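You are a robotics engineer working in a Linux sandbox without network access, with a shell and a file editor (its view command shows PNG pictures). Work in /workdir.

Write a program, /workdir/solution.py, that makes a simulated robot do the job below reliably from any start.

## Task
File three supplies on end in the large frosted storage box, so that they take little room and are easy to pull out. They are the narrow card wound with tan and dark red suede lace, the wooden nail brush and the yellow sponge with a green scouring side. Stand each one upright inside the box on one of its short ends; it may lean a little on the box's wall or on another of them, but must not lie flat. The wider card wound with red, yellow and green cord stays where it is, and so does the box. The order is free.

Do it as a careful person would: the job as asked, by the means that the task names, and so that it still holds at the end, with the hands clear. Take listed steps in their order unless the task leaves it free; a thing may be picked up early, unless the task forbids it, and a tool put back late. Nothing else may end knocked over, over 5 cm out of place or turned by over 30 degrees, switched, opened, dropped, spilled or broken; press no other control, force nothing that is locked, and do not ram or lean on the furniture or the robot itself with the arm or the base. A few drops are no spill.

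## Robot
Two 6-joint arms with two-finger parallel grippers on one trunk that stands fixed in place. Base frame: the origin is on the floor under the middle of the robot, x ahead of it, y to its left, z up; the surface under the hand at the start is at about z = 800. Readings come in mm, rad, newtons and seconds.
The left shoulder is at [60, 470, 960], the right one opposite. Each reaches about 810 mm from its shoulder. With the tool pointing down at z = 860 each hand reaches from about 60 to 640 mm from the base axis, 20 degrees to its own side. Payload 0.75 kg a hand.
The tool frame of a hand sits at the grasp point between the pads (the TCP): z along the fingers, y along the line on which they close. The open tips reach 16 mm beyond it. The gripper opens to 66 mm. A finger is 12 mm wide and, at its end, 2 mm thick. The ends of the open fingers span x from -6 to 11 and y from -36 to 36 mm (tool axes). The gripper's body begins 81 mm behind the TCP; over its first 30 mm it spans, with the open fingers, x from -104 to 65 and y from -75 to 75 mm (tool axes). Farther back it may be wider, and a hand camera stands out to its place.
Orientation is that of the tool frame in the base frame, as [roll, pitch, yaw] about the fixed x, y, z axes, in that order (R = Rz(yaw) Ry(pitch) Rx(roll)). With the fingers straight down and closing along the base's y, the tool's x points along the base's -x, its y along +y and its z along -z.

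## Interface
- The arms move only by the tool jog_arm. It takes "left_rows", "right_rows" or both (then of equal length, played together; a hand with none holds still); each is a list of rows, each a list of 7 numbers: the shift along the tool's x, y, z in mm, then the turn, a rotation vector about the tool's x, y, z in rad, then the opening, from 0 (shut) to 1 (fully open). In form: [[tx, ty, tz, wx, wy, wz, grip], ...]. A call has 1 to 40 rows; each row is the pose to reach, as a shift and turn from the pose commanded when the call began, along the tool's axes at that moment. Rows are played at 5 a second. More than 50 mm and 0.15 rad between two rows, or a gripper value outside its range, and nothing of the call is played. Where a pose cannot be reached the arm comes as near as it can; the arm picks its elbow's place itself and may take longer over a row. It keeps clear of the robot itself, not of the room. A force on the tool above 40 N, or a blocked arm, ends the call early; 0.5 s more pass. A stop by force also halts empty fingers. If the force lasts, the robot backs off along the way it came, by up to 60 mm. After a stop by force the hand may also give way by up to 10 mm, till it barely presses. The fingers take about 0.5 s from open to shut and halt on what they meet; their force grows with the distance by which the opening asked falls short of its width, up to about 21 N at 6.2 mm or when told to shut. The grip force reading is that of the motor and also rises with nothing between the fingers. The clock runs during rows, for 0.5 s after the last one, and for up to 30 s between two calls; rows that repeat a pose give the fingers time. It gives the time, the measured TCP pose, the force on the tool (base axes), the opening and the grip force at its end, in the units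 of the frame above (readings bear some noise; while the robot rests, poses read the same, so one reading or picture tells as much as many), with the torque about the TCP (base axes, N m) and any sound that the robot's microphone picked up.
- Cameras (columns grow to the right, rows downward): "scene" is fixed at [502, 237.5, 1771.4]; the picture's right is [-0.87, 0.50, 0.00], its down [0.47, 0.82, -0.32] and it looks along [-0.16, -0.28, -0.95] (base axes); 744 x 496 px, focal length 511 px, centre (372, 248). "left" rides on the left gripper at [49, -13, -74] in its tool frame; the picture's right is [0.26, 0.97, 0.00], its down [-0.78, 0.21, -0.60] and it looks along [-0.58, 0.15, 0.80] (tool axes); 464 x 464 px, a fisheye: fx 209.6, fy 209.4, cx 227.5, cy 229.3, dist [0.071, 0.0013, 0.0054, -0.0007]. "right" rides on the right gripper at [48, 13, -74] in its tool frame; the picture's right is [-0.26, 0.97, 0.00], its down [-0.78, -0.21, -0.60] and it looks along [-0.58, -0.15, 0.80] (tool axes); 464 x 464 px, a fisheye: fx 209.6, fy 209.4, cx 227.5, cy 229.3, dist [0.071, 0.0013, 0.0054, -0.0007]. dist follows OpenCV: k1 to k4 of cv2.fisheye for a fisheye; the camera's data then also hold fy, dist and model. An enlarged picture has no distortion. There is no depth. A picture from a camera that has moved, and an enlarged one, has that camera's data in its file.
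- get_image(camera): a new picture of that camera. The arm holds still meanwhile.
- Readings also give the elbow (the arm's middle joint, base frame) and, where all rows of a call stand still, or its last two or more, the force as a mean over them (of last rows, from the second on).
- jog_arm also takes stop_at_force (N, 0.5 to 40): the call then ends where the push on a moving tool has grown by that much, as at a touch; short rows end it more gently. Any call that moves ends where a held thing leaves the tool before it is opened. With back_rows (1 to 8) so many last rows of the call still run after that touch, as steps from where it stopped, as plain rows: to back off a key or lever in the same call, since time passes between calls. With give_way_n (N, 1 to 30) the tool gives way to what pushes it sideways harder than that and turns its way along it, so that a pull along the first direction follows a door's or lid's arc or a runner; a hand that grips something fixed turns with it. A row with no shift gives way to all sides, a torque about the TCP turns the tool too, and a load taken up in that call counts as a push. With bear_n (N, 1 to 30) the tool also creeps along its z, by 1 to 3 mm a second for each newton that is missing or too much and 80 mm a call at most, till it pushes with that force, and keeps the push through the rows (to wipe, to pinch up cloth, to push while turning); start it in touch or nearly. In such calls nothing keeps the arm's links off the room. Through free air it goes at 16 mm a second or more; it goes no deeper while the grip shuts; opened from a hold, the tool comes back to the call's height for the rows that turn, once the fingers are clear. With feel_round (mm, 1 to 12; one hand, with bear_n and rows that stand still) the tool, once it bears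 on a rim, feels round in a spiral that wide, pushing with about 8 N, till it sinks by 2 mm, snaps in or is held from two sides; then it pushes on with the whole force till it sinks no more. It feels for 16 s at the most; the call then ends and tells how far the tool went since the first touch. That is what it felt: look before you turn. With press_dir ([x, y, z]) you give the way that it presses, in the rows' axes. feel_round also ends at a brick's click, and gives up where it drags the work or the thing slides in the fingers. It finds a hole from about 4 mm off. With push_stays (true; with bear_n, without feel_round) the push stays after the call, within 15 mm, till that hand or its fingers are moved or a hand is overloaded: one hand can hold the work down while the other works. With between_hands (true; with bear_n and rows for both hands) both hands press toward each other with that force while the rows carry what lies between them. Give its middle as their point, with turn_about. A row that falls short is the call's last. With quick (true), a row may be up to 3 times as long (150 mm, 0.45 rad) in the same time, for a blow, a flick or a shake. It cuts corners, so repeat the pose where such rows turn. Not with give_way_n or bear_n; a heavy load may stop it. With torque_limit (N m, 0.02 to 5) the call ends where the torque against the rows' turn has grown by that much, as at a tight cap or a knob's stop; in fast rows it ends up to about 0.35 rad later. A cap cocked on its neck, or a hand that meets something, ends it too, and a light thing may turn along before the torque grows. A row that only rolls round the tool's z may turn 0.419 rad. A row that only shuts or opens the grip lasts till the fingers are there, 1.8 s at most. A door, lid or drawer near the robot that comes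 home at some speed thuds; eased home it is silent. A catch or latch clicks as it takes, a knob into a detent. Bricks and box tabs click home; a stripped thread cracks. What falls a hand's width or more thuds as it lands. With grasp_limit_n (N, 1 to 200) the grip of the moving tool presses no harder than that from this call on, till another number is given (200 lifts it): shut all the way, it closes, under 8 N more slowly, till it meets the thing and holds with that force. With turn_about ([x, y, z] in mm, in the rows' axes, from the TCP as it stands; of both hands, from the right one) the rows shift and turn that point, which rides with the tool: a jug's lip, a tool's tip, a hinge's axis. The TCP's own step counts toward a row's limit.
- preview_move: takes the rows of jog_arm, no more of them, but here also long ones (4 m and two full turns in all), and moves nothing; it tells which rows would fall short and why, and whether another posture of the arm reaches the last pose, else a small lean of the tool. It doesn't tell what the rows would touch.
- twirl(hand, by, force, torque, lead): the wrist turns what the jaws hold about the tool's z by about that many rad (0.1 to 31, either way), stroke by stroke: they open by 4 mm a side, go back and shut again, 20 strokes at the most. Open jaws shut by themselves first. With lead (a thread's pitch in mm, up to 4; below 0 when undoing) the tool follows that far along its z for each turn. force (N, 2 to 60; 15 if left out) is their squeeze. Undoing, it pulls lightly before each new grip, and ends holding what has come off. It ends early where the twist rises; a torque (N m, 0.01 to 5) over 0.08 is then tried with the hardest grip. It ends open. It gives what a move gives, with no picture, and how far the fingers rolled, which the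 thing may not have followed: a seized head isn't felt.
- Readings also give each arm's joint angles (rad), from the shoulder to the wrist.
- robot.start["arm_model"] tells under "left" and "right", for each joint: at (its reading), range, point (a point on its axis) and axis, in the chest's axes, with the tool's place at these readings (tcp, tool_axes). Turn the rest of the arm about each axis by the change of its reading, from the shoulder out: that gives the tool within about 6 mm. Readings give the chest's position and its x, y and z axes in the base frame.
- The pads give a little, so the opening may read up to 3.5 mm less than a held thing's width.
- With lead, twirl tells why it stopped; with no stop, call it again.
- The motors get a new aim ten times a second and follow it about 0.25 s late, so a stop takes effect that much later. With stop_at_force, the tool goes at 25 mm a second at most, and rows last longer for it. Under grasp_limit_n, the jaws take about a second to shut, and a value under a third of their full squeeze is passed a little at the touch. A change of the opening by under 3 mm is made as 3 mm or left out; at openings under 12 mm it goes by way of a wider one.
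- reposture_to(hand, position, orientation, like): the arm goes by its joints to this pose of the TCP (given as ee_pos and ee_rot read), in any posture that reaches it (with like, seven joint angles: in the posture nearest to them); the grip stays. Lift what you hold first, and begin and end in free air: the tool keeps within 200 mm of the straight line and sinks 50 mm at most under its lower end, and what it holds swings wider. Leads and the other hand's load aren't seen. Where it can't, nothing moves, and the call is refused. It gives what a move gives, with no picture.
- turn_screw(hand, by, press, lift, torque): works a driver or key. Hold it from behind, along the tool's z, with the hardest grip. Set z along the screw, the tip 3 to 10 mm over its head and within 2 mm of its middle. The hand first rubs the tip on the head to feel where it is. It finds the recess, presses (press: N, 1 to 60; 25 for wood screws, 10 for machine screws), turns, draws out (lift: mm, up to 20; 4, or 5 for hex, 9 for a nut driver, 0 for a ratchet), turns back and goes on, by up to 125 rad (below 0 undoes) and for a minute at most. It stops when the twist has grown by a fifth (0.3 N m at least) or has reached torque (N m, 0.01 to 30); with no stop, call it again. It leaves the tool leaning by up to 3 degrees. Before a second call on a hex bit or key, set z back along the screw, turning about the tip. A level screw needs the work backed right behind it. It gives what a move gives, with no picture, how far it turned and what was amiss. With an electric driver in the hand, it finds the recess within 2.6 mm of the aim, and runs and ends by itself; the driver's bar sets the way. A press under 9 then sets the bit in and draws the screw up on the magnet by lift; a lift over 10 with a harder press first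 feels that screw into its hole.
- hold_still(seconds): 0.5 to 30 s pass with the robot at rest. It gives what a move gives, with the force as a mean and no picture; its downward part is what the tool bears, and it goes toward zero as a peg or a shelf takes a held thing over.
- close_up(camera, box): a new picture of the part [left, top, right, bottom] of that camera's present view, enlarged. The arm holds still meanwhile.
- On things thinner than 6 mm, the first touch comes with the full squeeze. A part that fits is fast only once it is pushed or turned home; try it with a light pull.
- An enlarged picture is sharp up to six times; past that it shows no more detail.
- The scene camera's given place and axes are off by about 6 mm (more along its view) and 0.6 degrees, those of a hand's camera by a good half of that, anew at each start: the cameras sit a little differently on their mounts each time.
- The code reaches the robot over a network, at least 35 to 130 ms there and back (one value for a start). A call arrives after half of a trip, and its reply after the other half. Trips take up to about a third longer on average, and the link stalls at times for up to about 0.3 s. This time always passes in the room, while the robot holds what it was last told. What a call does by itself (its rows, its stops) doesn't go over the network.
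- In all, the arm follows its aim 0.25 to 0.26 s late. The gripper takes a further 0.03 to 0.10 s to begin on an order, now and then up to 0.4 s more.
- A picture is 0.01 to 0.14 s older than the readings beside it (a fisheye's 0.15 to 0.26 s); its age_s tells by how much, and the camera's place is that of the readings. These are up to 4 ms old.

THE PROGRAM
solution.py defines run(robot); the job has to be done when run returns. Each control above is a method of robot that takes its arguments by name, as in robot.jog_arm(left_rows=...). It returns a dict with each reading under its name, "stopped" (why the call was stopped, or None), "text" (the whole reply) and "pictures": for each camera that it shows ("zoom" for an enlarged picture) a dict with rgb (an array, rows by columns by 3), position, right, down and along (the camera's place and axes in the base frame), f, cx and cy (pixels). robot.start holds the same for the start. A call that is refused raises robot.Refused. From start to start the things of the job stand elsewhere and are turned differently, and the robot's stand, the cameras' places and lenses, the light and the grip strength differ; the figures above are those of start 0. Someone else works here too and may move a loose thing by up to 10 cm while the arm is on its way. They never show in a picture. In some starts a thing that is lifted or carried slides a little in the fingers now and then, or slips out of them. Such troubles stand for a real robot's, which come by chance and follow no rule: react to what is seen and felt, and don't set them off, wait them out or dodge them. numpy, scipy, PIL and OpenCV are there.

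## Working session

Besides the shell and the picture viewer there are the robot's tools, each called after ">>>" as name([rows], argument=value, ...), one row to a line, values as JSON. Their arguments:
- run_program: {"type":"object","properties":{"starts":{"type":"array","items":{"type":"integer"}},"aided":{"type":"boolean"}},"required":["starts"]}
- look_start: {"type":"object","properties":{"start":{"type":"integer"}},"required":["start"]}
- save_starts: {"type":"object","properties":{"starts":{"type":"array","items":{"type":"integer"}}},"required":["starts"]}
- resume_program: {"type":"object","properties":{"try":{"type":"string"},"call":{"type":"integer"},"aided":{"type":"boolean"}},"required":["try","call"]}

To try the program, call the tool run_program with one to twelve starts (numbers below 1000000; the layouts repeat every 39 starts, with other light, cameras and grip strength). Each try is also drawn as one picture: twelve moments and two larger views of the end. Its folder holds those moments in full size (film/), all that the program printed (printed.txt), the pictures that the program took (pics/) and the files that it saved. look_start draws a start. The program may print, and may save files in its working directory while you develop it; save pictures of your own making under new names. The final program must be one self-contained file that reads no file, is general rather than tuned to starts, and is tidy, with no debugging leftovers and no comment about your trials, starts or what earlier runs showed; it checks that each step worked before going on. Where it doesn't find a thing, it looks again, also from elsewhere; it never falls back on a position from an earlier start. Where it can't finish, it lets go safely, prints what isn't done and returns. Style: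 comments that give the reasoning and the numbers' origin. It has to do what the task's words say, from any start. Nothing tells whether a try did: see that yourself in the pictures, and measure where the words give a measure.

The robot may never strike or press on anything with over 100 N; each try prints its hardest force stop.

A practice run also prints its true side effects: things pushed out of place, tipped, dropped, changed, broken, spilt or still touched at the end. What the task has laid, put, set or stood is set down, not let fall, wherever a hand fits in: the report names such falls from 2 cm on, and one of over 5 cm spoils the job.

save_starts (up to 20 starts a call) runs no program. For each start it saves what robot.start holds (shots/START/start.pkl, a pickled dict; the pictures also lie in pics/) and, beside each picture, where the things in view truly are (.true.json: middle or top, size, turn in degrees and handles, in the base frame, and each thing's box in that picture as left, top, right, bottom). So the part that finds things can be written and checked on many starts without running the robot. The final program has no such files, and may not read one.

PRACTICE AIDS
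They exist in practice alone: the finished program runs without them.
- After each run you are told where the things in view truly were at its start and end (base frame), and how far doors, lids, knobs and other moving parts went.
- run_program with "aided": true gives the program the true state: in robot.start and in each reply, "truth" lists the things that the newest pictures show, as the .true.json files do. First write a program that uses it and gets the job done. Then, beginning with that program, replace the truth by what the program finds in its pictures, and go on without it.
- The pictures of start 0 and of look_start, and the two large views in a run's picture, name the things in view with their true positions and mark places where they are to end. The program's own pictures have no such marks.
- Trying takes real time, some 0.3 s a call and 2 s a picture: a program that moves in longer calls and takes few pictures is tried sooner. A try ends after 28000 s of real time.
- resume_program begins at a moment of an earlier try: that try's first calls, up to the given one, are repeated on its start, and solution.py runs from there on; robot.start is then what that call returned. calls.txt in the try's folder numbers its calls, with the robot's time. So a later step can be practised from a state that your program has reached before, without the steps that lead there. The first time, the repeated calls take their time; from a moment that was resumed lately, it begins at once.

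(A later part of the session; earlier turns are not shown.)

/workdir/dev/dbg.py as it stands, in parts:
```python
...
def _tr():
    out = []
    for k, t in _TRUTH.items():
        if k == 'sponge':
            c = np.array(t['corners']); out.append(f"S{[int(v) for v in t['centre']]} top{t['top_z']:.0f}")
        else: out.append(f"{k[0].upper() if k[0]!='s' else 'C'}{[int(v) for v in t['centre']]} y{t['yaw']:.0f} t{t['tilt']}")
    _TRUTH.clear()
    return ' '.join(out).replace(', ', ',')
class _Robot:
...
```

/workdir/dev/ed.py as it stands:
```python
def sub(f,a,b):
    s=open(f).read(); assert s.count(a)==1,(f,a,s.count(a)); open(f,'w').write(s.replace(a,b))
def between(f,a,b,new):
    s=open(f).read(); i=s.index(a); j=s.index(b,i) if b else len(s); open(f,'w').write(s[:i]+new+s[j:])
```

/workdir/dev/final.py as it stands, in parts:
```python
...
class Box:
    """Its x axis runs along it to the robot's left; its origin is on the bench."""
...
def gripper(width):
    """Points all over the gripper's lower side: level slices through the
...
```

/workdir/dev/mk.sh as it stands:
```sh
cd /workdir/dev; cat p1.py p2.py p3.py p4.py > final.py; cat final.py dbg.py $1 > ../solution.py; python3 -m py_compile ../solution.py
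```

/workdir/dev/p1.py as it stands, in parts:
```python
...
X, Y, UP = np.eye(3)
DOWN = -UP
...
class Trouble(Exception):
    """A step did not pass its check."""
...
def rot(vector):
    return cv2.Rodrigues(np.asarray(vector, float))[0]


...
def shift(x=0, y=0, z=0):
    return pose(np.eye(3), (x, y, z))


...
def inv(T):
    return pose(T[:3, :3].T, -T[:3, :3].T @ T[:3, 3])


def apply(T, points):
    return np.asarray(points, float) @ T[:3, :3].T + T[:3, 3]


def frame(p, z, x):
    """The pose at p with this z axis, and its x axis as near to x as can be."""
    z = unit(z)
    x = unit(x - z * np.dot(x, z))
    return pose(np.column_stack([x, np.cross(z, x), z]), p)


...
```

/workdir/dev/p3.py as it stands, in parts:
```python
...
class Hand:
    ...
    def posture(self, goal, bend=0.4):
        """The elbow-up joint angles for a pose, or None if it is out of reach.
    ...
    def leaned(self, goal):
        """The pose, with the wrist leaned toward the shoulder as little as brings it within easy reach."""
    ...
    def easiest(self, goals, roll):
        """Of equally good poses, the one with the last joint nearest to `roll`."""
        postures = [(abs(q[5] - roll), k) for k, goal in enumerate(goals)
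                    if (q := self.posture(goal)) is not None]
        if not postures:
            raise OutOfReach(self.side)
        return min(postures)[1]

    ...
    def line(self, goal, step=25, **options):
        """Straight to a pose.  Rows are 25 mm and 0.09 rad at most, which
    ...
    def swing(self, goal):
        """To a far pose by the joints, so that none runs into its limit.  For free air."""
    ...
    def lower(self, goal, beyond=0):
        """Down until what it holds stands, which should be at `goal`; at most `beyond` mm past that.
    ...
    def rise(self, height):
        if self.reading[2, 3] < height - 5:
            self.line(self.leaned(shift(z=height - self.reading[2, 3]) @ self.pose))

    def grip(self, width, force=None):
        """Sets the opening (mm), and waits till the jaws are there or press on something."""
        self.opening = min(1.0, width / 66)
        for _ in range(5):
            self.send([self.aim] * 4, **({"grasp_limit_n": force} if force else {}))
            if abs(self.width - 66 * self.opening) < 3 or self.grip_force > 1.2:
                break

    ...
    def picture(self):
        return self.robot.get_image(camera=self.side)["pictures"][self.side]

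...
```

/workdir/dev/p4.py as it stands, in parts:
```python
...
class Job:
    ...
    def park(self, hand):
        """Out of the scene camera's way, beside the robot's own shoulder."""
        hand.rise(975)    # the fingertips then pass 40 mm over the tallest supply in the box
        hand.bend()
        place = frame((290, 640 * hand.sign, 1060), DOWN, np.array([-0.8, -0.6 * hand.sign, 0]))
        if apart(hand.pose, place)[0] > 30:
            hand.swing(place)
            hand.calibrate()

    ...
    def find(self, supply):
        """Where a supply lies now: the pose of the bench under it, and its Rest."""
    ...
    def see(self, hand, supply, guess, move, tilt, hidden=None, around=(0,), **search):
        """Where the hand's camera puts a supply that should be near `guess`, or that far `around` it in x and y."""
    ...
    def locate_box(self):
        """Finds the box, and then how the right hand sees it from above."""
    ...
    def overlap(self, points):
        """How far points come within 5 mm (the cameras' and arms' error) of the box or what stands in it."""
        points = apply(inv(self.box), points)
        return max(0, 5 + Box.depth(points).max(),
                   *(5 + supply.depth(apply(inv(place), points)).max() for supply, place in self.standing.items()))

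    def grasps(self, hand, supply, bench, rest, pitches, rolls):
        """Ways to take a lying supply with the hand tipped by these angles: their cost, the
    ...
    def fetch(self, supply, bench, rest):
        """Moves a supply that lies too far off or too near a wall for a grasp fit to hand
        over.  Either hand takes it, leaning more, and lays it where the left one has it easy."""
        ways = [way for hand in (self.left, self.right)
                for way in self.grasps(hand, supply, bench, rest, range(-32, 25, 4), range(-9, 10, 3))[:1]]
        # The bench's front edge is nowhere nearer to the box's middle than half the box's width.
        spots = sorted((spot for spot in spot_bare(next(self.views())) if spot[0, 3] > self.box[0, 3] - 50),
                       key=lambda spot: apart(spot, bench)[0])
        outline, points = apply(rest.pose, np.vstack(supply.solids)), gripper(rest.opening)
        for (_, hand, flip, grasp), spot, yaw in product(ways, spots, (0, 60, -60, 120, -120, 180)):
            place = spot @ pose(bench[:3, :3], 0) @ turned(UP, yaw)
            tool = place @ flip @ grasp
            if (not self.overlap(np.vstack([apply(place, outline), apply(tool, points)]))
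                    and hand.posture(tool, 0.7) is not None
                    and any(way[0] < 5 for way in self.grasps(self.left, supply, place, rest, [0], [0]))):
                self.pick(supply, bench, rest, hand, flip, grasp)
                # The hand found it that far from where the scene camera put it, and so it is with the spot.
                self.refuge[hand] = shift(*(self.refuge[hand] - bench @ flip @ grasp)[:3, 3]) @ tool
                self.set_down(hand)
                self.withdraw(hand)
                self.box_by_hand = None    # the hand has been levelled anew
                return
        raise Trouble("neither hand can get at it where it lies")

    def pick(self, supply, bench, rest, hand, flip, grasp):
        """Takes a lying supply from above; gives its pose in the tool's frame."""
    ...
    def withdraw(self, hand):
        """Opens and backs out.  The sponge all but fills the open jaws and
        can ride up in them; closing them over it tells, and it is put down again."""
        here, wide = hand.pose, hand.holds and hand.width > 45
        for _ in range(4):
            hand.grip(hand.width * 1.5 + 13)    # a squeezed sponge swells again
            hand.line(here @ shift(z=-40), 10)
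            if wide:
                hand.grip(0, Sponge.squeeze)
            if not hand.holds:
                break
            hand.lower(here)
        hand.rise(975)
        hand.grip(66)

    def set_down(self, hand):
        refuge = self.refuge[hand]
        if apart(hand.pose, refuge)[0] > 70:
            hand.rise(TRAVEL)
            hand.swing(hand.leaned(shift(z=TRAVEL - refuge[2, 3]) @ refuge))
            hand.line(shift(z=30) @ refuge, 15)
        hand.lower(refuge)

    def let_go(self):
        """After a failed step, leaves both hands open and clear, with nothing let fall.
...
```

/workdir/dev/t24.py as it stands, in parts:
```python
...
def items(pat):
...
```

```bash
cd /workdir/dev
cat > x2.py <<'EOF'
from ed import *
between('p4.py', '''        """Opens and backs out.  The sponge all but''', '''        hand.rise(975)
        hand.grip(66)
''', '''        """Opens and backs out.  Held by its width, the sponge all but fills the open jaws, and
        a finger going straight up would take it along; one that slides off lengthwise does not."""
        snug = hand.holds and hand.width > 45
        hand.grip(hand.width * 1.5 + 13)    # a squeezed sponge swells again
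        hand.line(hand.pose @ shift(x=70 * snug, z=-35), 6)
''')
sub('p4.py', '''        raise Trouble("neither hand can get at it where it lies")
''', '''        self.drag(supply, bench, rest)

    def drag(self, supply, bench, rest):
        """Draws a supply that lies against the box 45 mm off it, with the shut fingertips on its top."""
        at = apply(inv(self.box), bench[:3, 3])[:2]
        side = np.argmax(np.abs(at) - Box.rim.max(0)[:2])
        away = self.box[:3, side] * np.sign(at[side])
        tips = apply(bench, (supply.waist, 0, rest.height))
        for lean, hand, yaw in product((10, 20, 30), (self.left, self.right), range(0, 360, 45)):
            toward = rot(np.cross(UP, away) * np.radians(lean)) @ DOWN    # the hand leans off the wall
            tool = frame(tips, toward, rot(UP * np.radians(yaw)) @ away) @ shift(z=-16)
            if not self.overlap(apply(tool, gripper(0))) and all(
                    hand.posture(shift(*way) @ tool, 0.7) is not None for way in (0 * away, 45 * away)):
                break
        else:
            raise Trouble("neither hand can get at it where it lies")
        for height in (180, 100):    # open, the fingers need to stay over the box
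            hand.swing(hand.leaned(shift(z=height) @ tool))
        lying = bench @ rest.pose
        seen = self.see(hand, supply, lying, 8, 1, around=(-30, 0, 30), slide=26, spin=10)
        hand.grip(0, 4)
        hand.line(shift(*(seen - lying)[:2, 3], 100) @ tool)
        hand.lower(shift(*(seen - lying)[:2, 3]) @ tool, 15)
        hand.line(shift(*45 * away) @ hand.pose, 4, bear_n=2)
        hand.rise(975)
        hand.grip(66)
''')
EOF
python3 x2.py
cat > e12.py <<'EOF'

def run(robot):
    sys.stdout = open('out.txt', 'w', buffering=1)
    s = Job(_Robot(robot)); _JOB.append(s)
    s.locate_box(); left = s.left
    for k in range(6):
        try:
            bench, rest = s.find(Sponge); left.picture() if 0 else 0
            s.pick(Sponge, bench, rest, *s.grasps(left, Sponge, bench, rest, range(-12, 21, 4), range(-6, 7, 3))[0][1:])
            s.set_down(left)
            snug = left.holds and left.width > 45
            left.grip(66); left.line(left.pose @ shift(x=70 * snug, z=-35), 6); left.picture(); print('OUT', _tr())
            left.rise(975); left.picture(); print('UP', _tr())
        except Trouble as why: print(why); s.let_go()
EOF
sh mk.sh e12.py
```

```text
(no output)
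```

>>> run_program(starts=[46,47,13], aided=true)

```text
start 46: the program ran to its end; ended at 397 s after 223 calls; force stops 0; side effects: none; picture: runs/034_start46/film.png
truly, at the start (base frame, mm): suede lace card middle [260.0, 165.0, 812.0], turned 135.0 degrees; frosted storage box top [324.0, -99.0, 803.0], turned 70.0 degrees; nail brush middle [280.0, 280.0, 817.0], turned 0.0 degrees; sponge middle [284.0, 369.0, 816.0]; hammer middle [525.0, -500.0, 816.0], turned -90.0 degrees; coil winder crank middle [653.0, -370.0, 903.0], turned to 0.0 degrees (shut 0.0, open 360.0); punch guide middle [685.0, -545.0, 836.0], turned to -0.0 degrees (shut 0.0, open 100.0); copper ring middle [522.0, 545.0, 807.0], turned -90.0 degrees; stamping jig middle [680.0, -545.0, 821.0], turned -90.0 degrees; copper wire reel middle [684.0, -320.0, 848.0], turned to 0.0 degrees (shut 0.0, open 360.0); hole press ram middle [670.0, -700.0, 921.0], slid to 0.0 (shut 0.0, open 28.0); ring dish middle [540.0, 550.0, 808.0], turned -90.0 degrees; gold ring middle [556.0, 536.0, 807.0], turned -90.0 degrees; hole press lever middle [731.0, -667.0, 983.0], turned to -0.0 degrees (shut 0.0, open 123.0); silver ring middle [548.0, 568.0, 807.0], turned -90.0 degrees; pliers middle [541.0, -773.0, 808.0], turned 0.0 degrees
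truly, at the end (base frame, mm): suede lace card middle [260.0, 165.0, 812.0], turned 135.0 degrees; frosted storage box top [324.0, -99.0, 803.0], turned 70.0 degrees; nail brush middle [280.0, 280.0, 817.0], turned 0.0 degrees; sponge middle [202.0, 640.0, 816.0]; hammer middle [525.0, -500.0, 816.0], turned -90.0 degrees; pliers middle [541.0, -773.0, 808.0], turned 0.0 degrees; copper ring middle [522.0, 545.0, 807.0], turned -90.0 degrees; spray bottle middle [515.0, 825.0, 935.0], turned -90.0 degrees; ring dish middle [540.0, 550.0, 808.0], turned -90.0 degrees; silver display tray middle [545.0, 685.0, 804.0], turned -86.0 degrees; silver ring middle [548.0, 568.0, 807.0], turned -90.0 degrees; gold ring middle [556.0, 536.0, 807.0], turned -90.0 degrees
truly, parts that move: coil winder crank turns from 0 (shut) to 360 (open) degrees: 0 at the start, 0 to 0 on the way, 0 at the end; punch guide turns from 0 (shut) to 100 (open) degrees: -0 at the start, -0 to -0 on the way, -0 at the end; copper wire reel turns from 0 (shut) to 360 (open) degrees: 0 at the start, 0 to 0 on the way, 0 at the end; hole press ram slides from 0 (shut) to 28 (open) mm: 0 at the start, 0 to 0 on the way, 0 at the end; hole press lever turns from 0 (shut) to 123 (open) degrees: -0 at the start, -0 to -0 on the way, -0 at the end; spray bottle trigger turns from 0 (shut) to 20 (open) degrees: -0 at the start, -0 to -0 on the way, -0 at the end; punch case lid turns from 0 (shut) to 105 (open) degrees: -0 at the start, -0 to -0 on the way, -0 at the end; ultrasonic cleaner start key slides from 0 (shut) to 2 (open) mm: -0 at the start, -0 to -0 on the way, -0 at the end

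start 47: the program ran to its end; ended at 303 s after 194 calls; force stops 0; side effects: none; picture: runs/034_start47/film.png
truly, at the start (base frame, mm): suede lace card middle [308.0, 86.0, 812.0], turned 180.0 degrees; frosted storage box top [332.0, -171.0, 803.0], turned 77.0 degrees; nail brush middle [302.0, 233.0, 817.0], turned -168.0 degrees; sponge middle [352.0, 324.0, 816.0]; frosted storage box middle [332.0, -171.0, 852.0], turned 77.0 degrees; polishing cloth middle [618.0, 60.0, 813.0], its own corners [[680.0, 45.0, 811.0], [662.0, 106.0, 815.0], [549.0, 93.0, 811.0], [571.0, 11.0, 811.0]], 46% lying open; rouge cloth middle [624.0, 65.0, 813.0], its own corners [[689.0, 52.0, 813.0], [670.0, 106.0, 813.0], [561.0, 77.0, 814.0], [575.0, 22.0, 813.0]], 100% lying open; copper ring middle [572.0, 495.0, 807.0], turned -90.0 degrees; ring dish middle [590.0, 500.0, 808.0], turned -90.0 degrees; gold ring middle [606.0, 486.0, 807.0], turned -90.0 degrees; clear cord bag middle [701.0, -52.0, 822.0]; leather cord card middle [730.0, -35.0, 817.0], turned -90.0 degrees; brass bangle middle [700.0, 465.0, 808.0], turned -90.0 degrees; silver chain spool middle [731.0, 68.0, 829.0], turned -90.0 degrees; silver display tray middle [595.0, 635.0, 804.0], turned -86.0 degrees; gold chain spool middle [724.0, 149.0, 834.0], turned -90.0 degrees
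truly, at the end (base frame, mm): suede lace card middle [308.0, 86.0, 812.0], turned 180.0 degrees; frosted storage box top [332.0, -171.0, 803.0], turned 77.0 degrees; nail brush middle [282.0, 206.0, 817.0], turned 165.0 degrees; sponge middle [314.0, 267.0, 816.0]; polishing cloth middle [618.0, 60.0, 813.0], its own corners [[680.0, 45.0, 811.0], [662.0, 106.0, 815.0], [549.0, 93.0, 811.0], [571.0, 11.0, 811.0]], 46% lying open; rouge cloth middle [624.0, 65.0, 813.0], its own corners [[689.0, 52.0, 813.0], [670.0, 106.0, 813.0], [561.0, 77.0, 814.0], [575.0, 22.0, 813.0]], 100% lying open; hammer middle [575.0, -550.0, 816.0], turned -90.0 degrees; copper ring middle [572.0, 495.0, 807.0], turned -90.0 degrees; frosted storage box middle [332.0, -171.0, 852.0], turned 77.0 degrees; ring dish middle [590.0, 500.0, 808.0], turned -90.0 degrees; gold ring middle [606.0, 486.0, 807.0], turned -90.0 degrees; gold chain spool middle [724.0, 149.0, 834.0], turned -90.0 degrees; pliers middle [591.0, -823.0, 808.0], turned 0.0 degrees; silver ring middle [598.0, 518.0, 807.0], turned -90.0 degrees
truly, parts that move: spray bottle trigger turns from 0 (shut) to 20 (open) degrees: -0 at the start, -0 to -0 on the way, -0 at the end; coil winder crank turns from 0 (shut) to 360 (open) degrees: 0 at the start, 0 to 0 on the way, 0 at the end; punch case lid turns from 0 (shut) to 105 (open) degrees: -0 at the start, -0 to -0 on the way, -0 at the end

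start 13: the program ran to its end; ended at 315 s after 197 calls; force stops 0; side effects: none; picture: runs/034_start13/film.png
truly, at the start (base frame, mm): suede lace card middle [392.0, 126.0, 812.0], turned 102.0 degrees; nail brush middle [367.0, 424.0, 817.0], turned -10.0 degrees; sponge middle [495.0, 316.0, 816.0]; frosted storage box middle [408.0, -116.0, 852.0], turned -91.0 degrees; polishing cloth middle [668.0, 160.0, 813.0], its own corners [[730.0, 145.0, 811.0], [712.0, 206.0, 815.0], [599.0, 193.0, 811.0], [621.0, 111.0, 811.0]], 46% lying open; rouge cloth middle [674.0, 165.0, 813.0], its own corners [[740.0, 152.0, 813.0], [720.0, 206.0, 813.0], [611.0, 177.0, 814.0], [625.0, 122.0, 813.0]], 100% lying open; ring dish middle [640.0, 600.0, 808.0], turned -90.0 degrees; clear cord bag middle [751.0, 48.0, 822.0]
truly, at the end (base frame, mm): suede lace card middle [392.0, 126.0, 812.0], turned 102.0 degrees; frosted storage box top [408.0, -116.0, 803.0], turned -91.0 degrees; nail brush middle [355.0, 442.0, 817.0], turned 1.0 degrees; sponge middle [343.0, 374.0, 833.0]; copper ring middle [622.0, 595.0, 807.0], turned -90.0 degrees; polishing cloth middle [668.0, 160.0, 813.0], its own corners [[730.0, 145.0, 811.0], [712.0, 206.0, 815.0], [599.0, 193.0, 811.0], [621.0, 111.0, 811.0]], 46% lying open; ring dish middle [640.0, 600.0, 808.0], turned -90.0 degrees; rouge cloth middle [674.0, 165.0, 813.0], its own corners [[740.0, 152.0, 813.0], [720.0, 206.0, 813.0], [611.0, 177.0, 814.0], [625.0, 122.0, 813.0]], 100% lying open; gold ring middle [656.0, 586.0, 807.0], turned -90.0 degrees; hammer middle [625.0, -450.0, 816.0], turned -90.0 degrees; silver ring middle [648.0, 618.0, 807.0], turned -90.0 degrees; pliers middle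 [641.0, -723.0, 808.0], turned 0.0 degrees
truly, parts that move: spray bottle trigger turns from 0 (shut) to 20 (open) degrees: -0 at the start, -0 to -0 on the way, -0 at the end; coil winder crank turns from 0 (shut) to 360 (open) degrees: 0 at the start, 0 to 0 on the way, 0 at the end; copper wire reel turns from 0 (shut) to 360 (open) degrees: 0 at the start, 0 to 0 on the way, 0 at the end; punch case lid turns from 0 (shut) to 105 (open) degrees: -0 at the start, -0 to -0 on the way, -0 at the end
```

```bash
cd /workdir/runs; for d in 034*; do echo $d; grep -v "^ *[0-9]\+ \|settle\|down \|picked\|shut" $d/out.txt | sed 's/[CNF]\[[^]]*\] y[-0-9]* t[0-9]*//g; s/lower \[[^]]*\]//' | cut -c1-100; done
```

```text
034_start13
       [ 3.  -1.5 -0.3]   S[500,322,816] top832
OUT   S[474,329,820] top840
UP   S[462,349,816] top832
       [1.5 0.4 1.3]   S[465,357,818] top834
OUT   S[463,357,816] top832
UP   S[463,357,816] top832
       [ 0.8  1.3 -0.4]   S[466,366,816] top832
OUT   S[457,368,816] top832
UP   S[457,368,816] top832
       [ 1.2 -2.1 -0.5]   S[459,374,816] top832
OUT   S[436,368,820] top840
UP   S[426,348,816] top832
       [ 2.8  0.3 -0.6]   S[432,356,816] top832
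OUT   S[387,376,839] top860
UP   S[342,374,833] top865
       [0.9 0.9 0.1]   S[342,373,834] top866
OUT   S[343,374,833] top865
UP   S[343,374,833] top865
034_start46
       [-0.1  0.6  0.1]   S[284,377,817] top833
OUT   S[278,378,816] top832
UP   S[278,378,816] top832
       [-0.7  0.9 -0.9]   S[280,388,816] top832
OUT   S[253,393,822] top843
UP   S[241,393,928] top962
      [112] heard: thud
it is not to be seen
       [-1.4  0.8 -0.9]   S[279,632,816] top832
OUT   S[266,628,816] top832
UP   S[266,628,816] top832
       [-2.3  0.7  0.6]   S[261,635,817] top833
OUT   S[256,636,816] top832
UP   S[256,636,816] top832
       [-2.5  0.2  0.6]   S[250,643,817] top833
OUT   S[220,640,824] top847
UP   S[202,640,816] top832
034_start47
       [ 1.7 -2.   1.2]   S[347,321,818] top834
OUT   S[345,320,816] top832 
UP   S[345,320,816] top832
       [ 1.5 -0.6  0. ]   S[340,319,817] top833
OUT   S[345,300,821] top841 
UP   S[362,296,816] top832
       [ 0.9 -1.1 -1.1]   S[355,296,816] top832
OUT   S[369,286,823] top846 
UP   S[377,284,816] top832 
       [ 1.8 -1.1 -0.6]   S[371,287,816] top832
OUT   S[374,270,824] top848 
UP   S[388,260,816] top832 
       [ 2.1 -0.6  0.5]   S[384,263,817] top833
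OUT   S[365,257,821] top842 
UP   S[354,263,816] top832 
       [ 1.4 -1.8  1.4]   S[348,265,818] top833 
OUT   S[331,260,822] top844 
UP   S[314,267,816] top832 
```

```bash
cd /workdir/dev
cat > x3.py <<'EOF'
from ed import *
between('p4.py', '''        """Opens and backs out.  Held by''', '''        hand.rise(975)
        hand.grip(66)

    def set_down''', '''        hand.grip(hand.width * 1.5 + 13)    # a squeezed sponge swells again
        hand.line(hand.pose @ shift(z=-40), 10)
''')
EOF
python3 x3.py
cat > e13.py <<'EOF'

_ho = Job.hand_over; _DROPPED = __import__('collections').Counter()
def hand_over(s, supply, held):
    _DROPPED[supply] += 1
    if supply is not Sponge and _DROPPED[supply] < 2:
        left = s.left
        left.rise(980)
        goals = [s.box @ frame((169 + (32 if supply is Card else 12), 10 - 15 * k, 38), (-1, 0, -1.2), k * Y) for k in (1, -1)]
        goal = goals[left.easiest(goals, 0.8)]
        try: left.swing(shift(z=130) @ goal); left.line(shift(y=40, z=20) @ goal); left.line(goal, 8)
        except Trouble as why: print('inject', why)
        left.grip(66); left.line(left.pose @ shift(z=-70)); left.picture(); print('DROP', _tr())
        raise Trouble('injected drop')
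    return _ho(s, supply, held)
Job.hand_over = hand_over
_drag = Job.drag
def drag(s, *a):
    print('DRAG'); _drag(s, *a); s.left.picture(); print('DRAGGED', _tr())
Job.drag = drag
TRIES = 5
EOF
sh mk.sh e13.py
```

```text
(no output)
```

>>> run_program(starts=[13,46,47], aided=true)

```text
start 13: the program ran to its end; ended at 752 s after 394 calls; force stops 0; side effects: none; picture: runs/035_start13/film.png
truly, at the start (base frame, mm): suede lace card middle [392.0, 126.0, 812.0], turned 102.0 degrees; nail brush middle [367.0, 424.0, 817.0], turned -10.0 degrees; sponge middle [495.0, 316.0, 816.0]; frosted storage box middle [408.0, -116.0, 852.0], turned -91.0 degrees; polishing cloth middle [668.0, 160.0, 813.0], its own corners [[730.0, 145.0, 811.0], [712.0, 206.0, 815.0], [599.0, 193.0, 811.0], [621.0, 111.0, 811.0]], 46% lying open; rouge cloth middle [674.0, 165.0, 813.0], its own corners [[740.0, 152.0, 813.0], [720.0, 206.0, 813.0], [611.0, 177.0, 814.0], [625.0, 122.0, 813.0]], 100% lying open; ring dish middle [640.0, 600.0, 808.0], turned -90.0 degrees; clear cord bag middle [751.0, 48.0, 822.0]
truly, at the end (base frame, mm): suede lace card middle [439.0, -294.0, 886.0], turned -178.0 degrees; frosted storage box top [406.0, -147.0, 803.0], turned -91.0 degrees; nail brush middle [369.0, -284.0, 851.0], turned 88.0 degrees; sponge middle [442.0, -229.0, 820.0]; frosted storage box middle [406.0, -147.0, 852.0], turned -91.0 degrees; polishing cloth middle [668.0, 160.0, 813.0], its own corners [[730.0, 145.0, 811.0], [712.0, 206.0, 815.0], [599.0, 193.0, 811.0], [621.0, 111.0, 811.0]], 46% lying open; rouge cloth middle [674.0, 165.0, 813.0], its own corners [[740.0, 152.0, 813.0], [720.0, 206.0, 813.0], [611.0, 177.0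, 814.0], [625.0, 122.0, 813.0]], 100% lying open; coil winder crank middle [753.0, -320.0, 903.0], turned to 0.0 degrees (shut 0.0, open 360.0); copper wire reel middle [784.0, -270.0, 848.0], turned to 0.0 degrees (shut 0.0, open 360.0)
truly, parts that move: spray bottle trigger turns from 0 (shut) to 20 (open) degrees: -0 at the start, -0 to -0 on the way, -0 at the end; coil winder crank turns from 0 (shut) to 360 (open) degrees: 0 at the start, 0 to 0 on the way, 0 at the end; copper wire reel turns from 0 (shut) to 360 (open) degrees: 0 at the start, 0 to 0 on the way, 0 at the end; punch case lid turns from 0 (shut) to 105 (open) degrees: -0 at the start, -0 to -0 on the way, -0 at the end; punch guide turns from 0 (shut) to 100 (open) degrees: -0 at the start, -0 to -0 on the way, -0 at the end

start 46: the program ran to its end; ended at 701 s after 347 calls; force stops 0; side effects: none; picture: runs/035_start46/film.png
truly, at the start (base frame, mm): suede lace card middle [260.0, 165.0, 812.0], turned 135.0 degrees; frosted storage box top [324.0, -99.0, 803.0], turned 70.0 degrees; nail brush middle [280.0, 280.0, 817.0], turned 0.0 degrees; sponge middle [284.0, 369.0, 816.0]; hammer middle [525.0, -500.0, 816.0], turned -90.0 degrees; coil winder crank middle [653.0, -370.0, 903.0], turned to 0.0 degrees (shut 0.0, open 360.0); punch guide middle [685.0, -545.0, 836.0], turned to -0.0 degrees (shut 0.0, open 100.0); copper ring middle [522.0, 545.0, 807.0], turned -90.0 degrees; stamping jig middle [680.0, -545.0, 821.0], turned -90.0 degrees; copper wire reel middle [684.0, -320.0, 848.0], turned to 0.0 degrees (shut 0.0, open 360.0); hole press ram middle [670.0, -700.0, 921.0], slid to 0.0 (shut 0.0, open 28.0); ring dish middle [540.0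, 550.0, 808.0], turned -90.0 degrees; gold ring middle [556.0, 536.0, 807.0], turned -90.0 degrees; hole press lever middle [731.0, -667.0, 983.0], turned to -0.0 degrees (shut 0.0, open 123.0); silver ring middle [548.0, 568.0, 807.0], turned -90.0 degrees; pliers middle [541.0, -773.0, 808.0], turned 0.0 degrees
truly, at the end (base frame, mm): suede lace card middle [318.0, -268.0, 889.0], turned 150.0 degrees; frosted storage box top [317.0, -121.0, 803.0], turned 70.0 degrees; nail brush middle [383.0, 92.0, 817.0], turned -36.0 degrees; sponge middle [332.0, -214.0, 820.0]; polishing cloth middle [568.0, 110.0, 813.0], its own corners [[630.0, 95.0, 811.0], [612.0, 156.0, 815.0], [499.0, 143.0, 811.0], [521.0, 61.0, 811.0]], 46% lying open; rouge cloth middle [574.0, 115.0, 813.0], its own corners [[639.0, 102.0, 813.0], [620.0, 156.0, 813.0], [511.0, 127.0, 814.0], [525.0, 72.0, 813.0]], 100% lying open; frosted storage box middle [317.0, -121.0, 852.0], turned 70.0 degrees; clear cord bag middle [651.0, -2.0, 822.0]; silver chain spool middle [681.0, 118.0, 829.0], turned -90.0 degrees; gold chain spool middle [674.0, 199.0, 834.0], turned -90.0 degrees; leather cord card middle [680.0, 16.0, 817.0], turned -90.0 degrees; hammer middle [525.0, -500.0, 816.0], turned -90.0 degrees; pliers middle [541.0, -773.0, 808.0], turned 0.0 degrees; hole press ram middle [670.0, -700.0, 921.0], slid to 0.0 (shut 0.0, open 28.0); letter punch case middle [774.0, 213.0, 824.0], turned -79.0 degrees; leather offcut middle [747.0, -104.0, 811.0]
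truly, parts that move: coil winder crank turns from 0 (shut) to 360 (open) degrees: 0 at the start, 0 to 0 on the way, 0 at the end; punch guide turns from 0 (shut) to 100 (open) degrees: -0 at the start, -0 to -0 on the way, -0 at the end; copper wire reel turns from 0 (shut) to 360 (open) degrees: 0 at the start, 0 to 0 on the way, 0 at the end; hole press ram slides from 0 (shut) to 28 (open) mm: 0 at the start, 0 to 0 on the way, 0 at the end; hole press lever turns from 0 (shut) to 123 (open) degrees: -0 at the start, -0 to -0 on the way, -0 at the end; spray bottle trigger turns from 0 (shut) to 20 (open) degrees: -0 at the start, -0 to -0 on the way, -0 at the end; punch case lid turns from 0 (shut) to 105 (open) degrees: -0 at the start, -0 to -0 on the way, -0 at the end

start 47: the program ran to its end; ended at 667 s after 348 calls; force stops 0; side effects: none; picture: runs/035_start47/film.png
truly, at the start (base frame, mm): suede lace card middle [308.0, 86.0, 812.0], turned 180.0 degrees; frosted storage box top [332.0, -171.0, 803.0], turned 77.0 degrees; nail brush middle [302.0, 233.0, 817.0], turned -168.0 degrees; sponge middle [352.0, 324.0, 816.0]; frosted storage box middle [332.0, -171.0, 852.0], turned 77.0 degrees; polishing cloth middle [618.0, 60.0, 813.0], its own corners [[680.0, 45.0, 811.0], [662.0, 106.0, 815.0], [549.0, 93.0, 811.0], [571.0, 11.0, 811.0]], 46% lying open; rouge cloth middle [624.0, 65.0, 813.0], its own corners [[689.0, 52.0, 813.0], [670.0, 106.0, 813.0], [561.0, 77.0, 814.0], [575.0, 22.0, 813.0]], 100% lying open; copper ring middle [572.0, 495.0, 807.0], turned -90.0 degrees; ring dish middle [590.0, 500.0, 808.0], turned -90.0 degrees; gold ring middle [606.0, 486.0, 807.0], turned -90.0 degrees;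 clear cord bag middle [701.0, -52.0, 822.0]; leather cord card middle [730.0, -35.0, 817.0], turned -90.0 degrees; brass bangle middle [700.0, 465.0, 808.0], turned -90.0 degrees; silver chain spool middle [731.0, 68.0, 829.0], turned -90.0 degrees; silver display tray middle [595.0, 635.0, 804.0], turned -86.0 degrees; gold chain spool middle [724.0, 149.0, 834.0], turned -90.0 degrees
truly, at the end (base frame, mm): suede lace card middle [342.0, -325.0, 857.0], turned 167.0 degrees; frosted storage box top [330.0, -179.0, 803.0], turned 77.0 degrees; nail brush middle [264.0, -301.0, 850.0], turned 77.0 degrees; sponge middle [348.0, -267.0, 851.0]; frosted storage box middle [330.0, -179.0, 852.0], turned 77.0 degrees; polishing cloth middle [618.0, 60.0, 813.0], its own corners [[680.0, 45.0, 811.0], [662.0, 106.0, 815.0], [549.0, 93.0, 811.0], [571.0, 11.0, 811.0]], 46% lying open; rouge cloth middle [624.0, 65.0, 813.0], its own corners [[689.0, 52.0, 813.0], [670.0, 106.0, 813.0], [561.0, 77.0, 814.0], [575.0, 22.0, 813.0]], 100% lying open; gold ring middle [606.0, 486.0, 807.0], turned -90.0 degrees; ring dish middle [590.0, 500.0, 808.0], turned -90.0 degrees; gold chain spool middle [724.0, 149.0, 834.0], turned -90.0 degrees; clear cord bag middle [701.0, -52.0, 822.0]
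truly, parts that move: spray bottle trigger turns from 0 (shut) to 20 (open) degrees: -0 at the start, -0 to -0 on the way, -0 at the end; coil winder crank turns from 0 (shut) to 360 (open) degrees: 0 at the start, 0 to 0 on the way, 0 at the end; punch case lid turns from 0 (shut) to 105 (open) degrees: -0 at the start, -0 to -0 on the way, -0 at the end; copper wire reel turns from 0 (shut) to 360 (open) degrees: 0 at the start, 0 to 0 on the way, 0 at the end
```

```bash
cd /workdir/runs; for d in 035_start13 035_start46; do echo $d; grep -v "identify\|settle\|down \|picked\|shut\|pick \|calibrate\|lhld\|hand_over \|find_box" $d/out.txt | cut -c1-215; done; grep "DR" 035_start47/out.txt
```

```text
035_start13
    4 [10] locate_box Box 0.64 [ -4.9 -21.   -1.4] [-2.   1.5  5.8] 
DROP C[396,76,812] y86 t0 N[367,424,817] y-10 t0 S[495,316,816] top832 F[408,-116,852] y-91 t0
suede lace card: injected drop
   11 [49] locate_box Box 0.65 [  4.4 -10.8  -0.9] [-0.3 -0.1  0.1] 
DRAG
      lower [3.1, 4.0, 3.0, 2.1, 2.7, 4.5, 0.9, 0.1, -0.2] [ 1.2 -0.9 -2. ] C[396,76,812] y86 t0 N[367,424,817] y-10 t0 S[495,316,816] top832 F[408,-116,852] y-91 t0
DRAGGED C[396,114,812] y84 t0 N[367,424,817] y-10 t0 S[495,316,816] top832 F[408,-116,852] y-91 t0
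  handed ->  [ 3.5  0.  34.8] axis [-0.011  0.    -1.   ] [-0.  1.  0.]
   22 [111] rhld Sponge 0.92 [ 4.2 -0.5  2.9] [ 0.2 -0.9 -0.2]
   23 [111] stand Box 0.88 [-3.2  0.5 -0.1] [ 0.4 -0.   0.2] 
   24 [114] rhld Sponge 0.93 [-0.   0.1  0.2] [0.  0.  0.1]
   25 [114] stand Box 0.76 [-0.9 -0.3  1.9] [ 0.  -0.2  0.3] 
      lower [2.0, 3.5, 2.7, 2.2, 3.2, 2.6, 2.3, 1.6, 2.7] [ 1.   1.4 -4.6] C[396,114,812] y84 t0 N[367,424,817] y-10 t0 S[444,-203,848] top895 F[408,-116,852] y-91 t0
   26 [133] inspect Box 0.82 [ 4.7 -0.8 -2.6] [-0.3 -0.6 -0.5] C[396,114,812] y84 t0 N[367,424,817] y-10 t0 S[445,-202,851] top899 F[408,-116,852] y-91 t0
   27 [133] inspect Sponge 0.90 [ 1.5 -0.   0. ] [-1.3 -0.4 -0.8] 
   37 [171] locate_box Box 0.71 [  4.1 -10.2  -1.1] [-0.  -0.1 -0. ] 
DROP C[398,128,812] y81 t0 N[395,50,817] y-6 t0 S[443,-257,849] top895 F[407,-138,852] y-92 t0
nail brush: injected drop
   45 [212] locate_box Box 0.50 [ 1.9 -9.5 -0.4] [ 0.8  0.2 -0. ] 
  handed ->  [ 1.   0.  46.8] axis [-0.014  0.    -1.   ] [-0.  1.  0.]
   53 [245] rhld Card 0.55 [-2.8 -1.   9.3] [ 1.3 -3.   0.7]
   54 [245] stand Box 0.56 [-3.1  6.4 -0.1] [ 0.7 -0.1  0.4] 
   55 [248] rhld Card 0.56 [-1.4 -5.8 14.5] [4.6 0.3 1.3]
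   56 [248] stand Box 0.42 [-1.3 -0.4 -0.7] [ 0.5  0.2 -0.1] 
      lower [2.3, 2.0, 2.6, 2.6, 2.7, 2.6, 4.1, 2.9, 2.9, 3.3] [ 1.8 -0.5 -5.4] C[437,-275,869] y177 t89 N[395,50,817] y-6 t0 S[440,-238,834] top881 F[407,-137,852] y-92 t0
   57 [268] inspect Box 0.64 [ 4.7 -2.6  0.7] [-0.6 -0.2 -0.8] C[434,-287,886] y178 t71 N[395,50,817] y-6 t0 S[443,-223,820] top836 F[408,-140,852] y-92 t0
   58 [268] inspect Sponge 0.55 [ 0.3  6.4 -0.9] [ 3.7  6.3 10. ] 
   59 [268] inspect Card 0.61 [-9.8 16.4  1.7] [-2.2 -0.1  0.8] 
DRAG
      lower [2.2, 3.4, 3.1, 2.4, 4.1, 2.2, 2.5, 0.4, -0.1] [ 2.6 -7.9  1.5] C[434,-287,886] y178 t71 N[395,49,817] y-7 t0 S[443,-223,820] top836 F[408,-140,852] y-92 t0
DRAGGED C[434,-287,886] y178 t71 N[399,76,817] y-8 t77 S[443,-223,820] top836 F[408,-140,852] y-92 t0
      lower [-0.2, 0.0] [ 0.6  0.4 12.5] C[434,-287,886] y178 t71 N[404,166,832] y-10 t93 S[443,-223,820] top836 F[408,-140,852] y-92 t0
   72 [334] locate_box Box 0.49 [ 1.9 -9.8 -1.2] [ 1.  -0.  -0.2] 
  handed ->  [-8.3  0.  34.6] axis [ 0.01 -0.   -1.  ] [ 1.   -0.    0.01]
   85 [372] rhld Brush 0.95 [4.4 0.3 3.7] [-1.6  0.2 -0.7]
   86 [372] stand Box 0.47 [-0.4 -5.1  1.3] [ 0.7 -0.7  0.5] 
   87 [375] rhld Brush 0.98 [ 0.2 -0.  -0.2] [-0.5  0.2  0.1]
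   88 [375] stand Box 0.30 [-1.9  0.5  5. ] [0.9 0.2 0.2] 
      lower [2.5, 5.1, 1.7, 1.8, 2.7, 2.3, 0.7, 0.0] [ 1.8  0.6 -1.5] C[435,-293,886] y180 t70 N[370,-283,851] y100 t84 S[442,-229,820] top836 F[406,-147,852] y-91 t0
   89 [392] inspect Box 0.64 [ 1.8  3.5 -5.5] [-1.2  0.5  0.4] C[439,-294,886] y-178 t70 N[369,-284,851] y88 t83 S[442,-229,820] top836 F[406,-147,852] y-91 t0
   90 [392] inspect Sponge 0.51 [-5.6 -1.3 -0.3] [ 9.1 -7.7 -4.5] 
   91 [392] inspect Card 0.62 [0.1 2.8 1.3] [3.9 3.1 1.6] 
   92 [392] inspect Brush 0.97 [-0.4 -2.8 -1.5] [-4.8  0.5 -3.2] 
   93 [394] inspect Box 0.60 [-0.8 -0.2 -0.6] [ 0.  -0.3  0.1] C[439,-294,886] y-178 t70 N[369,-284,851] y88 t83 S[442,-229,820] top836 F[406,-147,852] y-91 t0
   94 [394] inspect Sponge 0.64 [-5.4 17.7  0.1] [ 8.5 -4.3  4.1] 
   95 [394] inspect Card 0.63 [-1.   2.1 -0.9] [6.5 0.9 2.7] 
   96 [394] inspect Brush 0.99 [ 1.3 -2.6 -0.3] [-4.6 -0.2  0.9] 
suede lace card: stands in the box
sponge: stands in the box
nail brush: stands in the box
END ['Card', 'Brush', 'Sponge']
035_start46
    4 [8] locate_box Box 0.59 [  7.9 -17.   -4.8] [-2.1 -1.8  0.8] 
DROP C[384,84,812] y67 t0 N[280,280,817] y0 t0 S[284,369,816] top832 F[324,-99,852] y70 t0
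suede lace card: injected drop
   11 [47] locate_box Box 0.58 [ 0.1 -7.5 -3.5] [-0.1 -0.1  0. ] 
DRAG
      lower [4.8, 2.6, 3.1, 3.4, 1.7, 3.8, 1.8, 0.8, -0.1] [ 3.5  0.5 -2.3] C[384,83,812] y67 t0 N[280,280,817] y0 t0 S[284,369,816] top832 F[324,-99,852] y70 t0
DRAGGED C[400,116,812] y68 t0 N[280,280,817] y0 t0 S[284,369,816] top832 F[324,-99,852] y70 t0
  handed ->  [-0.1  0.  33.5] axis [-0.01 -0.   -1.  ] [ 0.  1. -0.]
   33 [126] rhld Sponge 0.85 [ 2.1 -1.1  3. ] [ 0.1 -0.  -1.3]
   34 [126] stand Box 0.52 [-2.7 -2.3 -1.1] [-0.1 -0.2  0.7] 
   35 [129] rhld Sponge 0.86 [-0.1  0.5  0.2] [-0.1  0.2  0.3]
   36 [129] stand Box 0.68 [-2.9  1.4  1.5] [-0.   0.1  1. ] 
      lower [2.7, 3.2, 2.2, 4.4, 2.1, 2.2, 2.0, 2.1, 0.2] [ 0.6  1.  -4.5] C[400,116,812] y68 t0 N[280,280,817] y0 t0 S[330,-193,848] top894 F[324,-99,852] y70 t0
   37 [147] inspect Box 0.55 [ 5.4  0.3 -1. ] [-0.4  0.2 -1.9] C[400,116,812] y68 t0 N[280,280,817] y0 t0 S[330,-191,851] top899 F[324,-99,852] y70 t0
   38 [147] inspect Sponge 0.87 [ 0.4 -0.3 -0. ] [-1.3  0.1 -1.3] 
DROP C[403,123,812] y68 t0 N[370,65,817] y-16 t0 S[312,-241,849] top895 F[318,-118,852] y69 t0
nail brush: injected drop
   45 [188] locate_box Box 0.45 [ -4.4 -18.1  -4.5] [-1.5 -0.1  0.3] 
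DRAG
nail brush: neither hand can get at it where it lies
   52 [210] locate_box Box 0.43 [ -3.8 -11.4  -3.4] [-0.3  0.   0.1] 
  handed ->  [ 0.4  0.  48.9] axis [-0.014  0.    -1.   ] [-0.  1.  0.]
   59 [242] rhld Card 0.58 [-2.5 -2.3 -0.5] [ 2.4 -1.6  0. ]
   60 [242] stand Box 0.39 [-1.7 -0.1 -2.7] [-0.3  0.1  0.7] 
   61 [245] rhld Card 0.47 [-2.8 -2.8  6.5] [ 2.5 -2.2  0. ]
   62 [245] stand Box 0.42 [-3.7  2.8 -1.5] [ 0.1 -0.4  0.7] 
      lower [1.2, 0.8, 0.2] [ 2.5  1.3 17.7] C[307,-253,871] y157 t87 N[370,64,817] y-16 t0 S[323,-218,829] top868 F[318,-118,852] y69 t0
   63 [258] inspect Box 0.34 [12.9  3.2  1.6] [-1.4  0.7  1.2] C[319,-265,889] y150 t82 N[370,64,817] y-16 t0 S[333,-211,820] top837 F[319,-118,852] y69 t0
   64 [258] inspect Sponge 0.74 [ 8.7 16.2 -0.9] [ 2.4 -4.9 -1.2] 
   65 [258] inspect Card 0.63 [ 5.3 13.6 -1. ] [ 2.6  0.1 -5. ] 
DRAG
      lower [2.9, 3.4, 3.8, 2.0, 3.5, 1.3, 0.1, 0.0] [-0.8 -5.3  1.4] C[319,-265,889] y150 t82 N[370,64,817] y-16 t0 S[333,-211,820] top837 F[319,-118,852] y69 t0
DRAGGED C[319,-265,889] y150 t82 N[378,86,817] y-13 t77 S[333,-211,820] top837 F[319,-118,852] y69 t0
nail brush: the fingers did not close on its sides
      lower [] [0.1 0.5 0.6] C[318,-268,889] y150 t82 N[374,73,818] y-14 t82 S[332,-214,820] top837 F[317,-121,852] y70 t0
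   79 [322] locate_box Box 0.42 [ 2.1 -1.3 -5.3] [-2.1  0.1  0.7] 
DRAG
      lower [3.6, 2.8, 3.0, 3.0, 2.9, 0.2, 0.1] [  3.7 -10.1   1.3] C[318,-268,889] y150 t82 N[375,74,818] y-14 t88 S[332,-214,820] top837 F[317,-121,852] y70 t0
DRAGGED C[318,-268,889] y150 t82 N[383,92,817] y-36 t180 S[332,-214,820] top837 F[317,-121,852] y70 t0
suede lace card: stands in the box
sponge: stands in the box
nail brush: NOT DONE
END ['Sponge', 'Card']
DROP C[377,26,812] y75 t0 N[302,233,817] y-168 t0 S[352,324,816] top832 F[332,-171,852] y77 t0
DRAG
DRAGGED C[381,35,812] y74 t0 N[302,233,817] y-168 t0 S[352,324,816] top832 F[332,-171,852] y77 t0
DROP C[387,26,812] y72 t1 N[361,43,827] y150 t89 S[348,-268,851] top899 F[330,-179,852] y77 t0
DRAG
DRAGGED C[393,36,812] y73 t0 N[264,-301,850] y76 t77 S[348,-268,851] top899 F[330,-179,852] y77 t0
```

View /workdir/runs/035_start46/film.png

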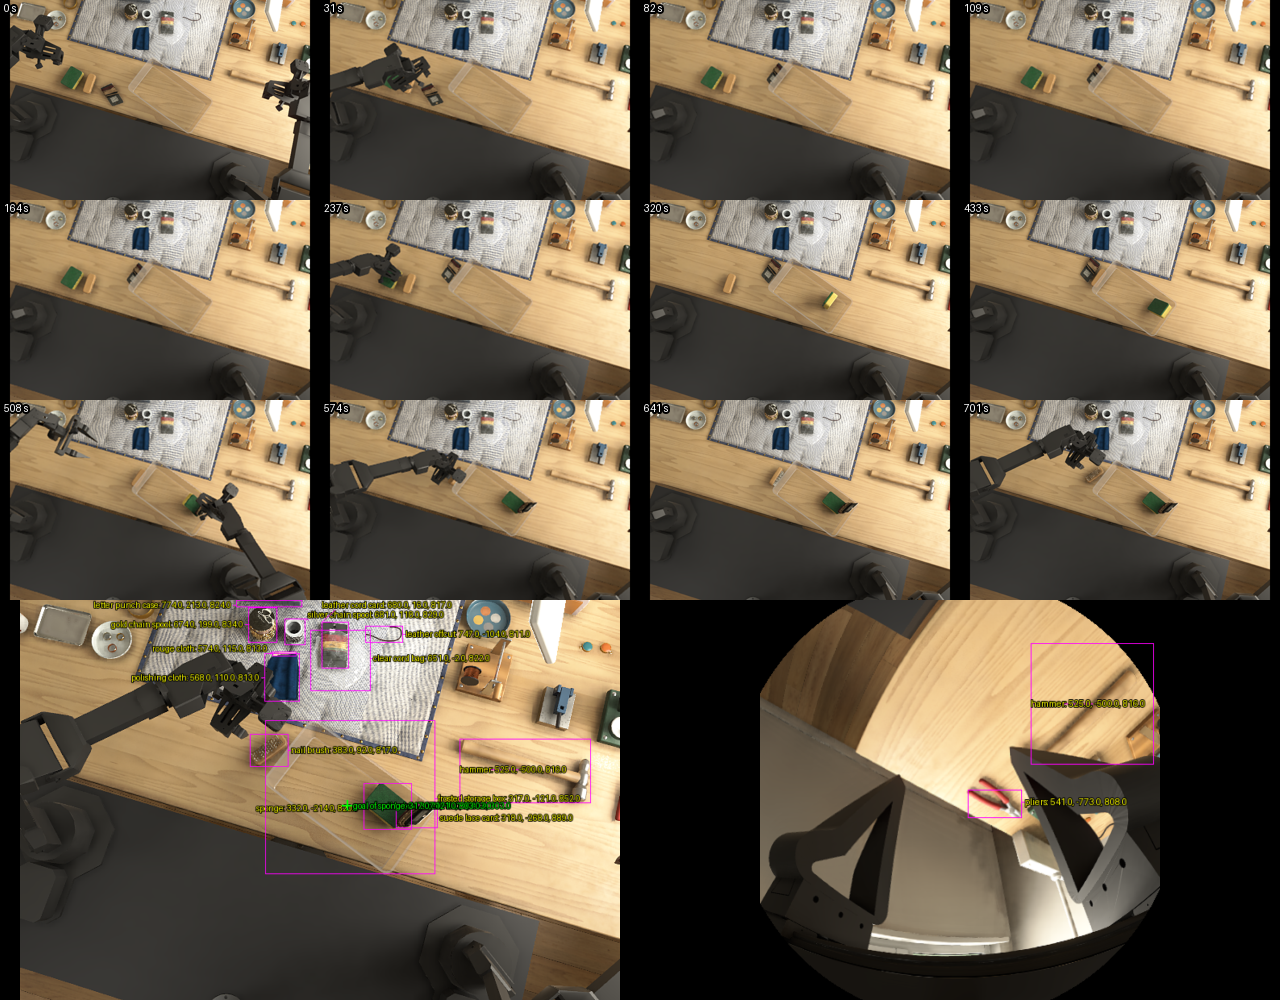

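```bash
cd /workdir/runs; python3 - <<'EOF'
import re,glob,numpy as np,collections
D=collections.defaultdict(list)
for f in sorted(glob.glob('02[5-9]_*/out.txt')+glob.glob('03[0-3]_*/out.txt')):
    for l in open(f):
        m=re.match(r'\s+\d+ \[\d+\] inspect (\w+) (\S+) \[([^]]*)\] \[([^]]*)\]',l)
        if m: D[m[1]].append((float(m[2]),np.linalg.norm(np.array(m[3].split(),float)),np.linalg.norm(np.array(m[4].split(),float)),f))
for k,v in D.items():
    print(k,len(v)); print(' sup',[(a,f[:11]) for a,b,c,f in sorted(v)[:7]]); print(' off',[(round(b,1),f[:11]) for a,b,c,f in sorted(v,key=lambda e:-e[1])[:6]]); print(' rot',[(round(c,1),f[:11]) for a,b,c,f in sorted(v,key=lambda e:-e[2])[:5]])
EOF
```

```text
Box 110
 sup [(0.41, '025_start7/'), (0.53, '032_start46'), (0.55, '027_start21'), (0.56, '033_start24'), (0.58, '025_start24'), (0.59, '025_start7/'), (0.59, '033_start46')]
 off [(np.float64(19.9), '025_start18'), (np.float64(16.6), '029_start32'), (np.float64(15.8), '029_start32'), (np.float64(14.4), '025_start18'), (np.float64(13.2), '025_start18'), (np.float64(11.2), '027_start21')]
 rot [(np.float64(3.2), '025_start18'), (np.float64(3.1), '025_start18'), (np.float64(3.0), '032_start46'), (np.float64(2.9), '029_start32'), (np.float64(2.7), '030_start46')]
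Card 102
 sup [(0.91, '032_start47'), (0.92, '030_start47'), (0.92, '032_start47'), (0.92, '033_start47'), (0.92, '033_start47'), (0.92, '032_start46'), (0.92, '032_start46')]
 off [(np.float64(16.6), '030_start46'), (np.float64(10.2), '028_start31'), (np.float64(10.0), '027_start22'), (np.float64(9.8), '030_start47'), (np.float64(9.2), '027_start29'), (np.float64(9.0), '025_start15')]
 rot [(np.float64(8.4), '030_start46'), (np.float64(7.5), '027_start26'), (np.float64(7.5), '027_start22'), (np.float64(7.5), '029_start43'), (np.float64(7.5), '030_start47')]
Sponge 69
 sup [(0.83, '027_start26'), (0.83, '027_start26'), (0.83, '033_start46'), (0.84, '029_start51'), (0.84, '033_start47'), (0.85, '025_start7/'), (0.85, '029_start33')]
 off [(np.float64(8.4), '025_start7/'), (np.float64(6.9), '027_start29'), (np.float64(6.9), '025_start24'), (np.float64(5.6), '027_start21'), (np.float64(5.1), '025_start13'), (np.float64(5.0), '029_start36')]
 rot [(np.float64(4.4), '027_start27'), (np.float64(3.8), '025_start7/'), (np.float64(3.8), '030_start46'), (np.float64(3.8), '025_start13'), (np.float64(3.7), '032_start46')]
Brush 41
 sup [(0.88, '025_start7/'), (0.88, '032_start46'), (0.89, '033_start46'), (0.89, '033_start46'), (0.89, '033_start46'), (0.91, '027_start29'), (0.91, '027_start21')]
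 off [(np.float64(10.1), '032_start46'), (np.float64(7.8), '029_start32'), (np.float64(7.8), '025_start13'), (np.float64(6.7), '027_start19'), (np.float64(6.6), '033_start46'), (np.float64(6.6), '025_start37')]
 rot [(np.float64(15.9), '032_start45'), (np.float64(14.0), '028_start31'), (np.float64(13.9), '027_start21'), (np.float64(13.6), '027_start22'), (np.float64(13.6), '033_start24')]
```

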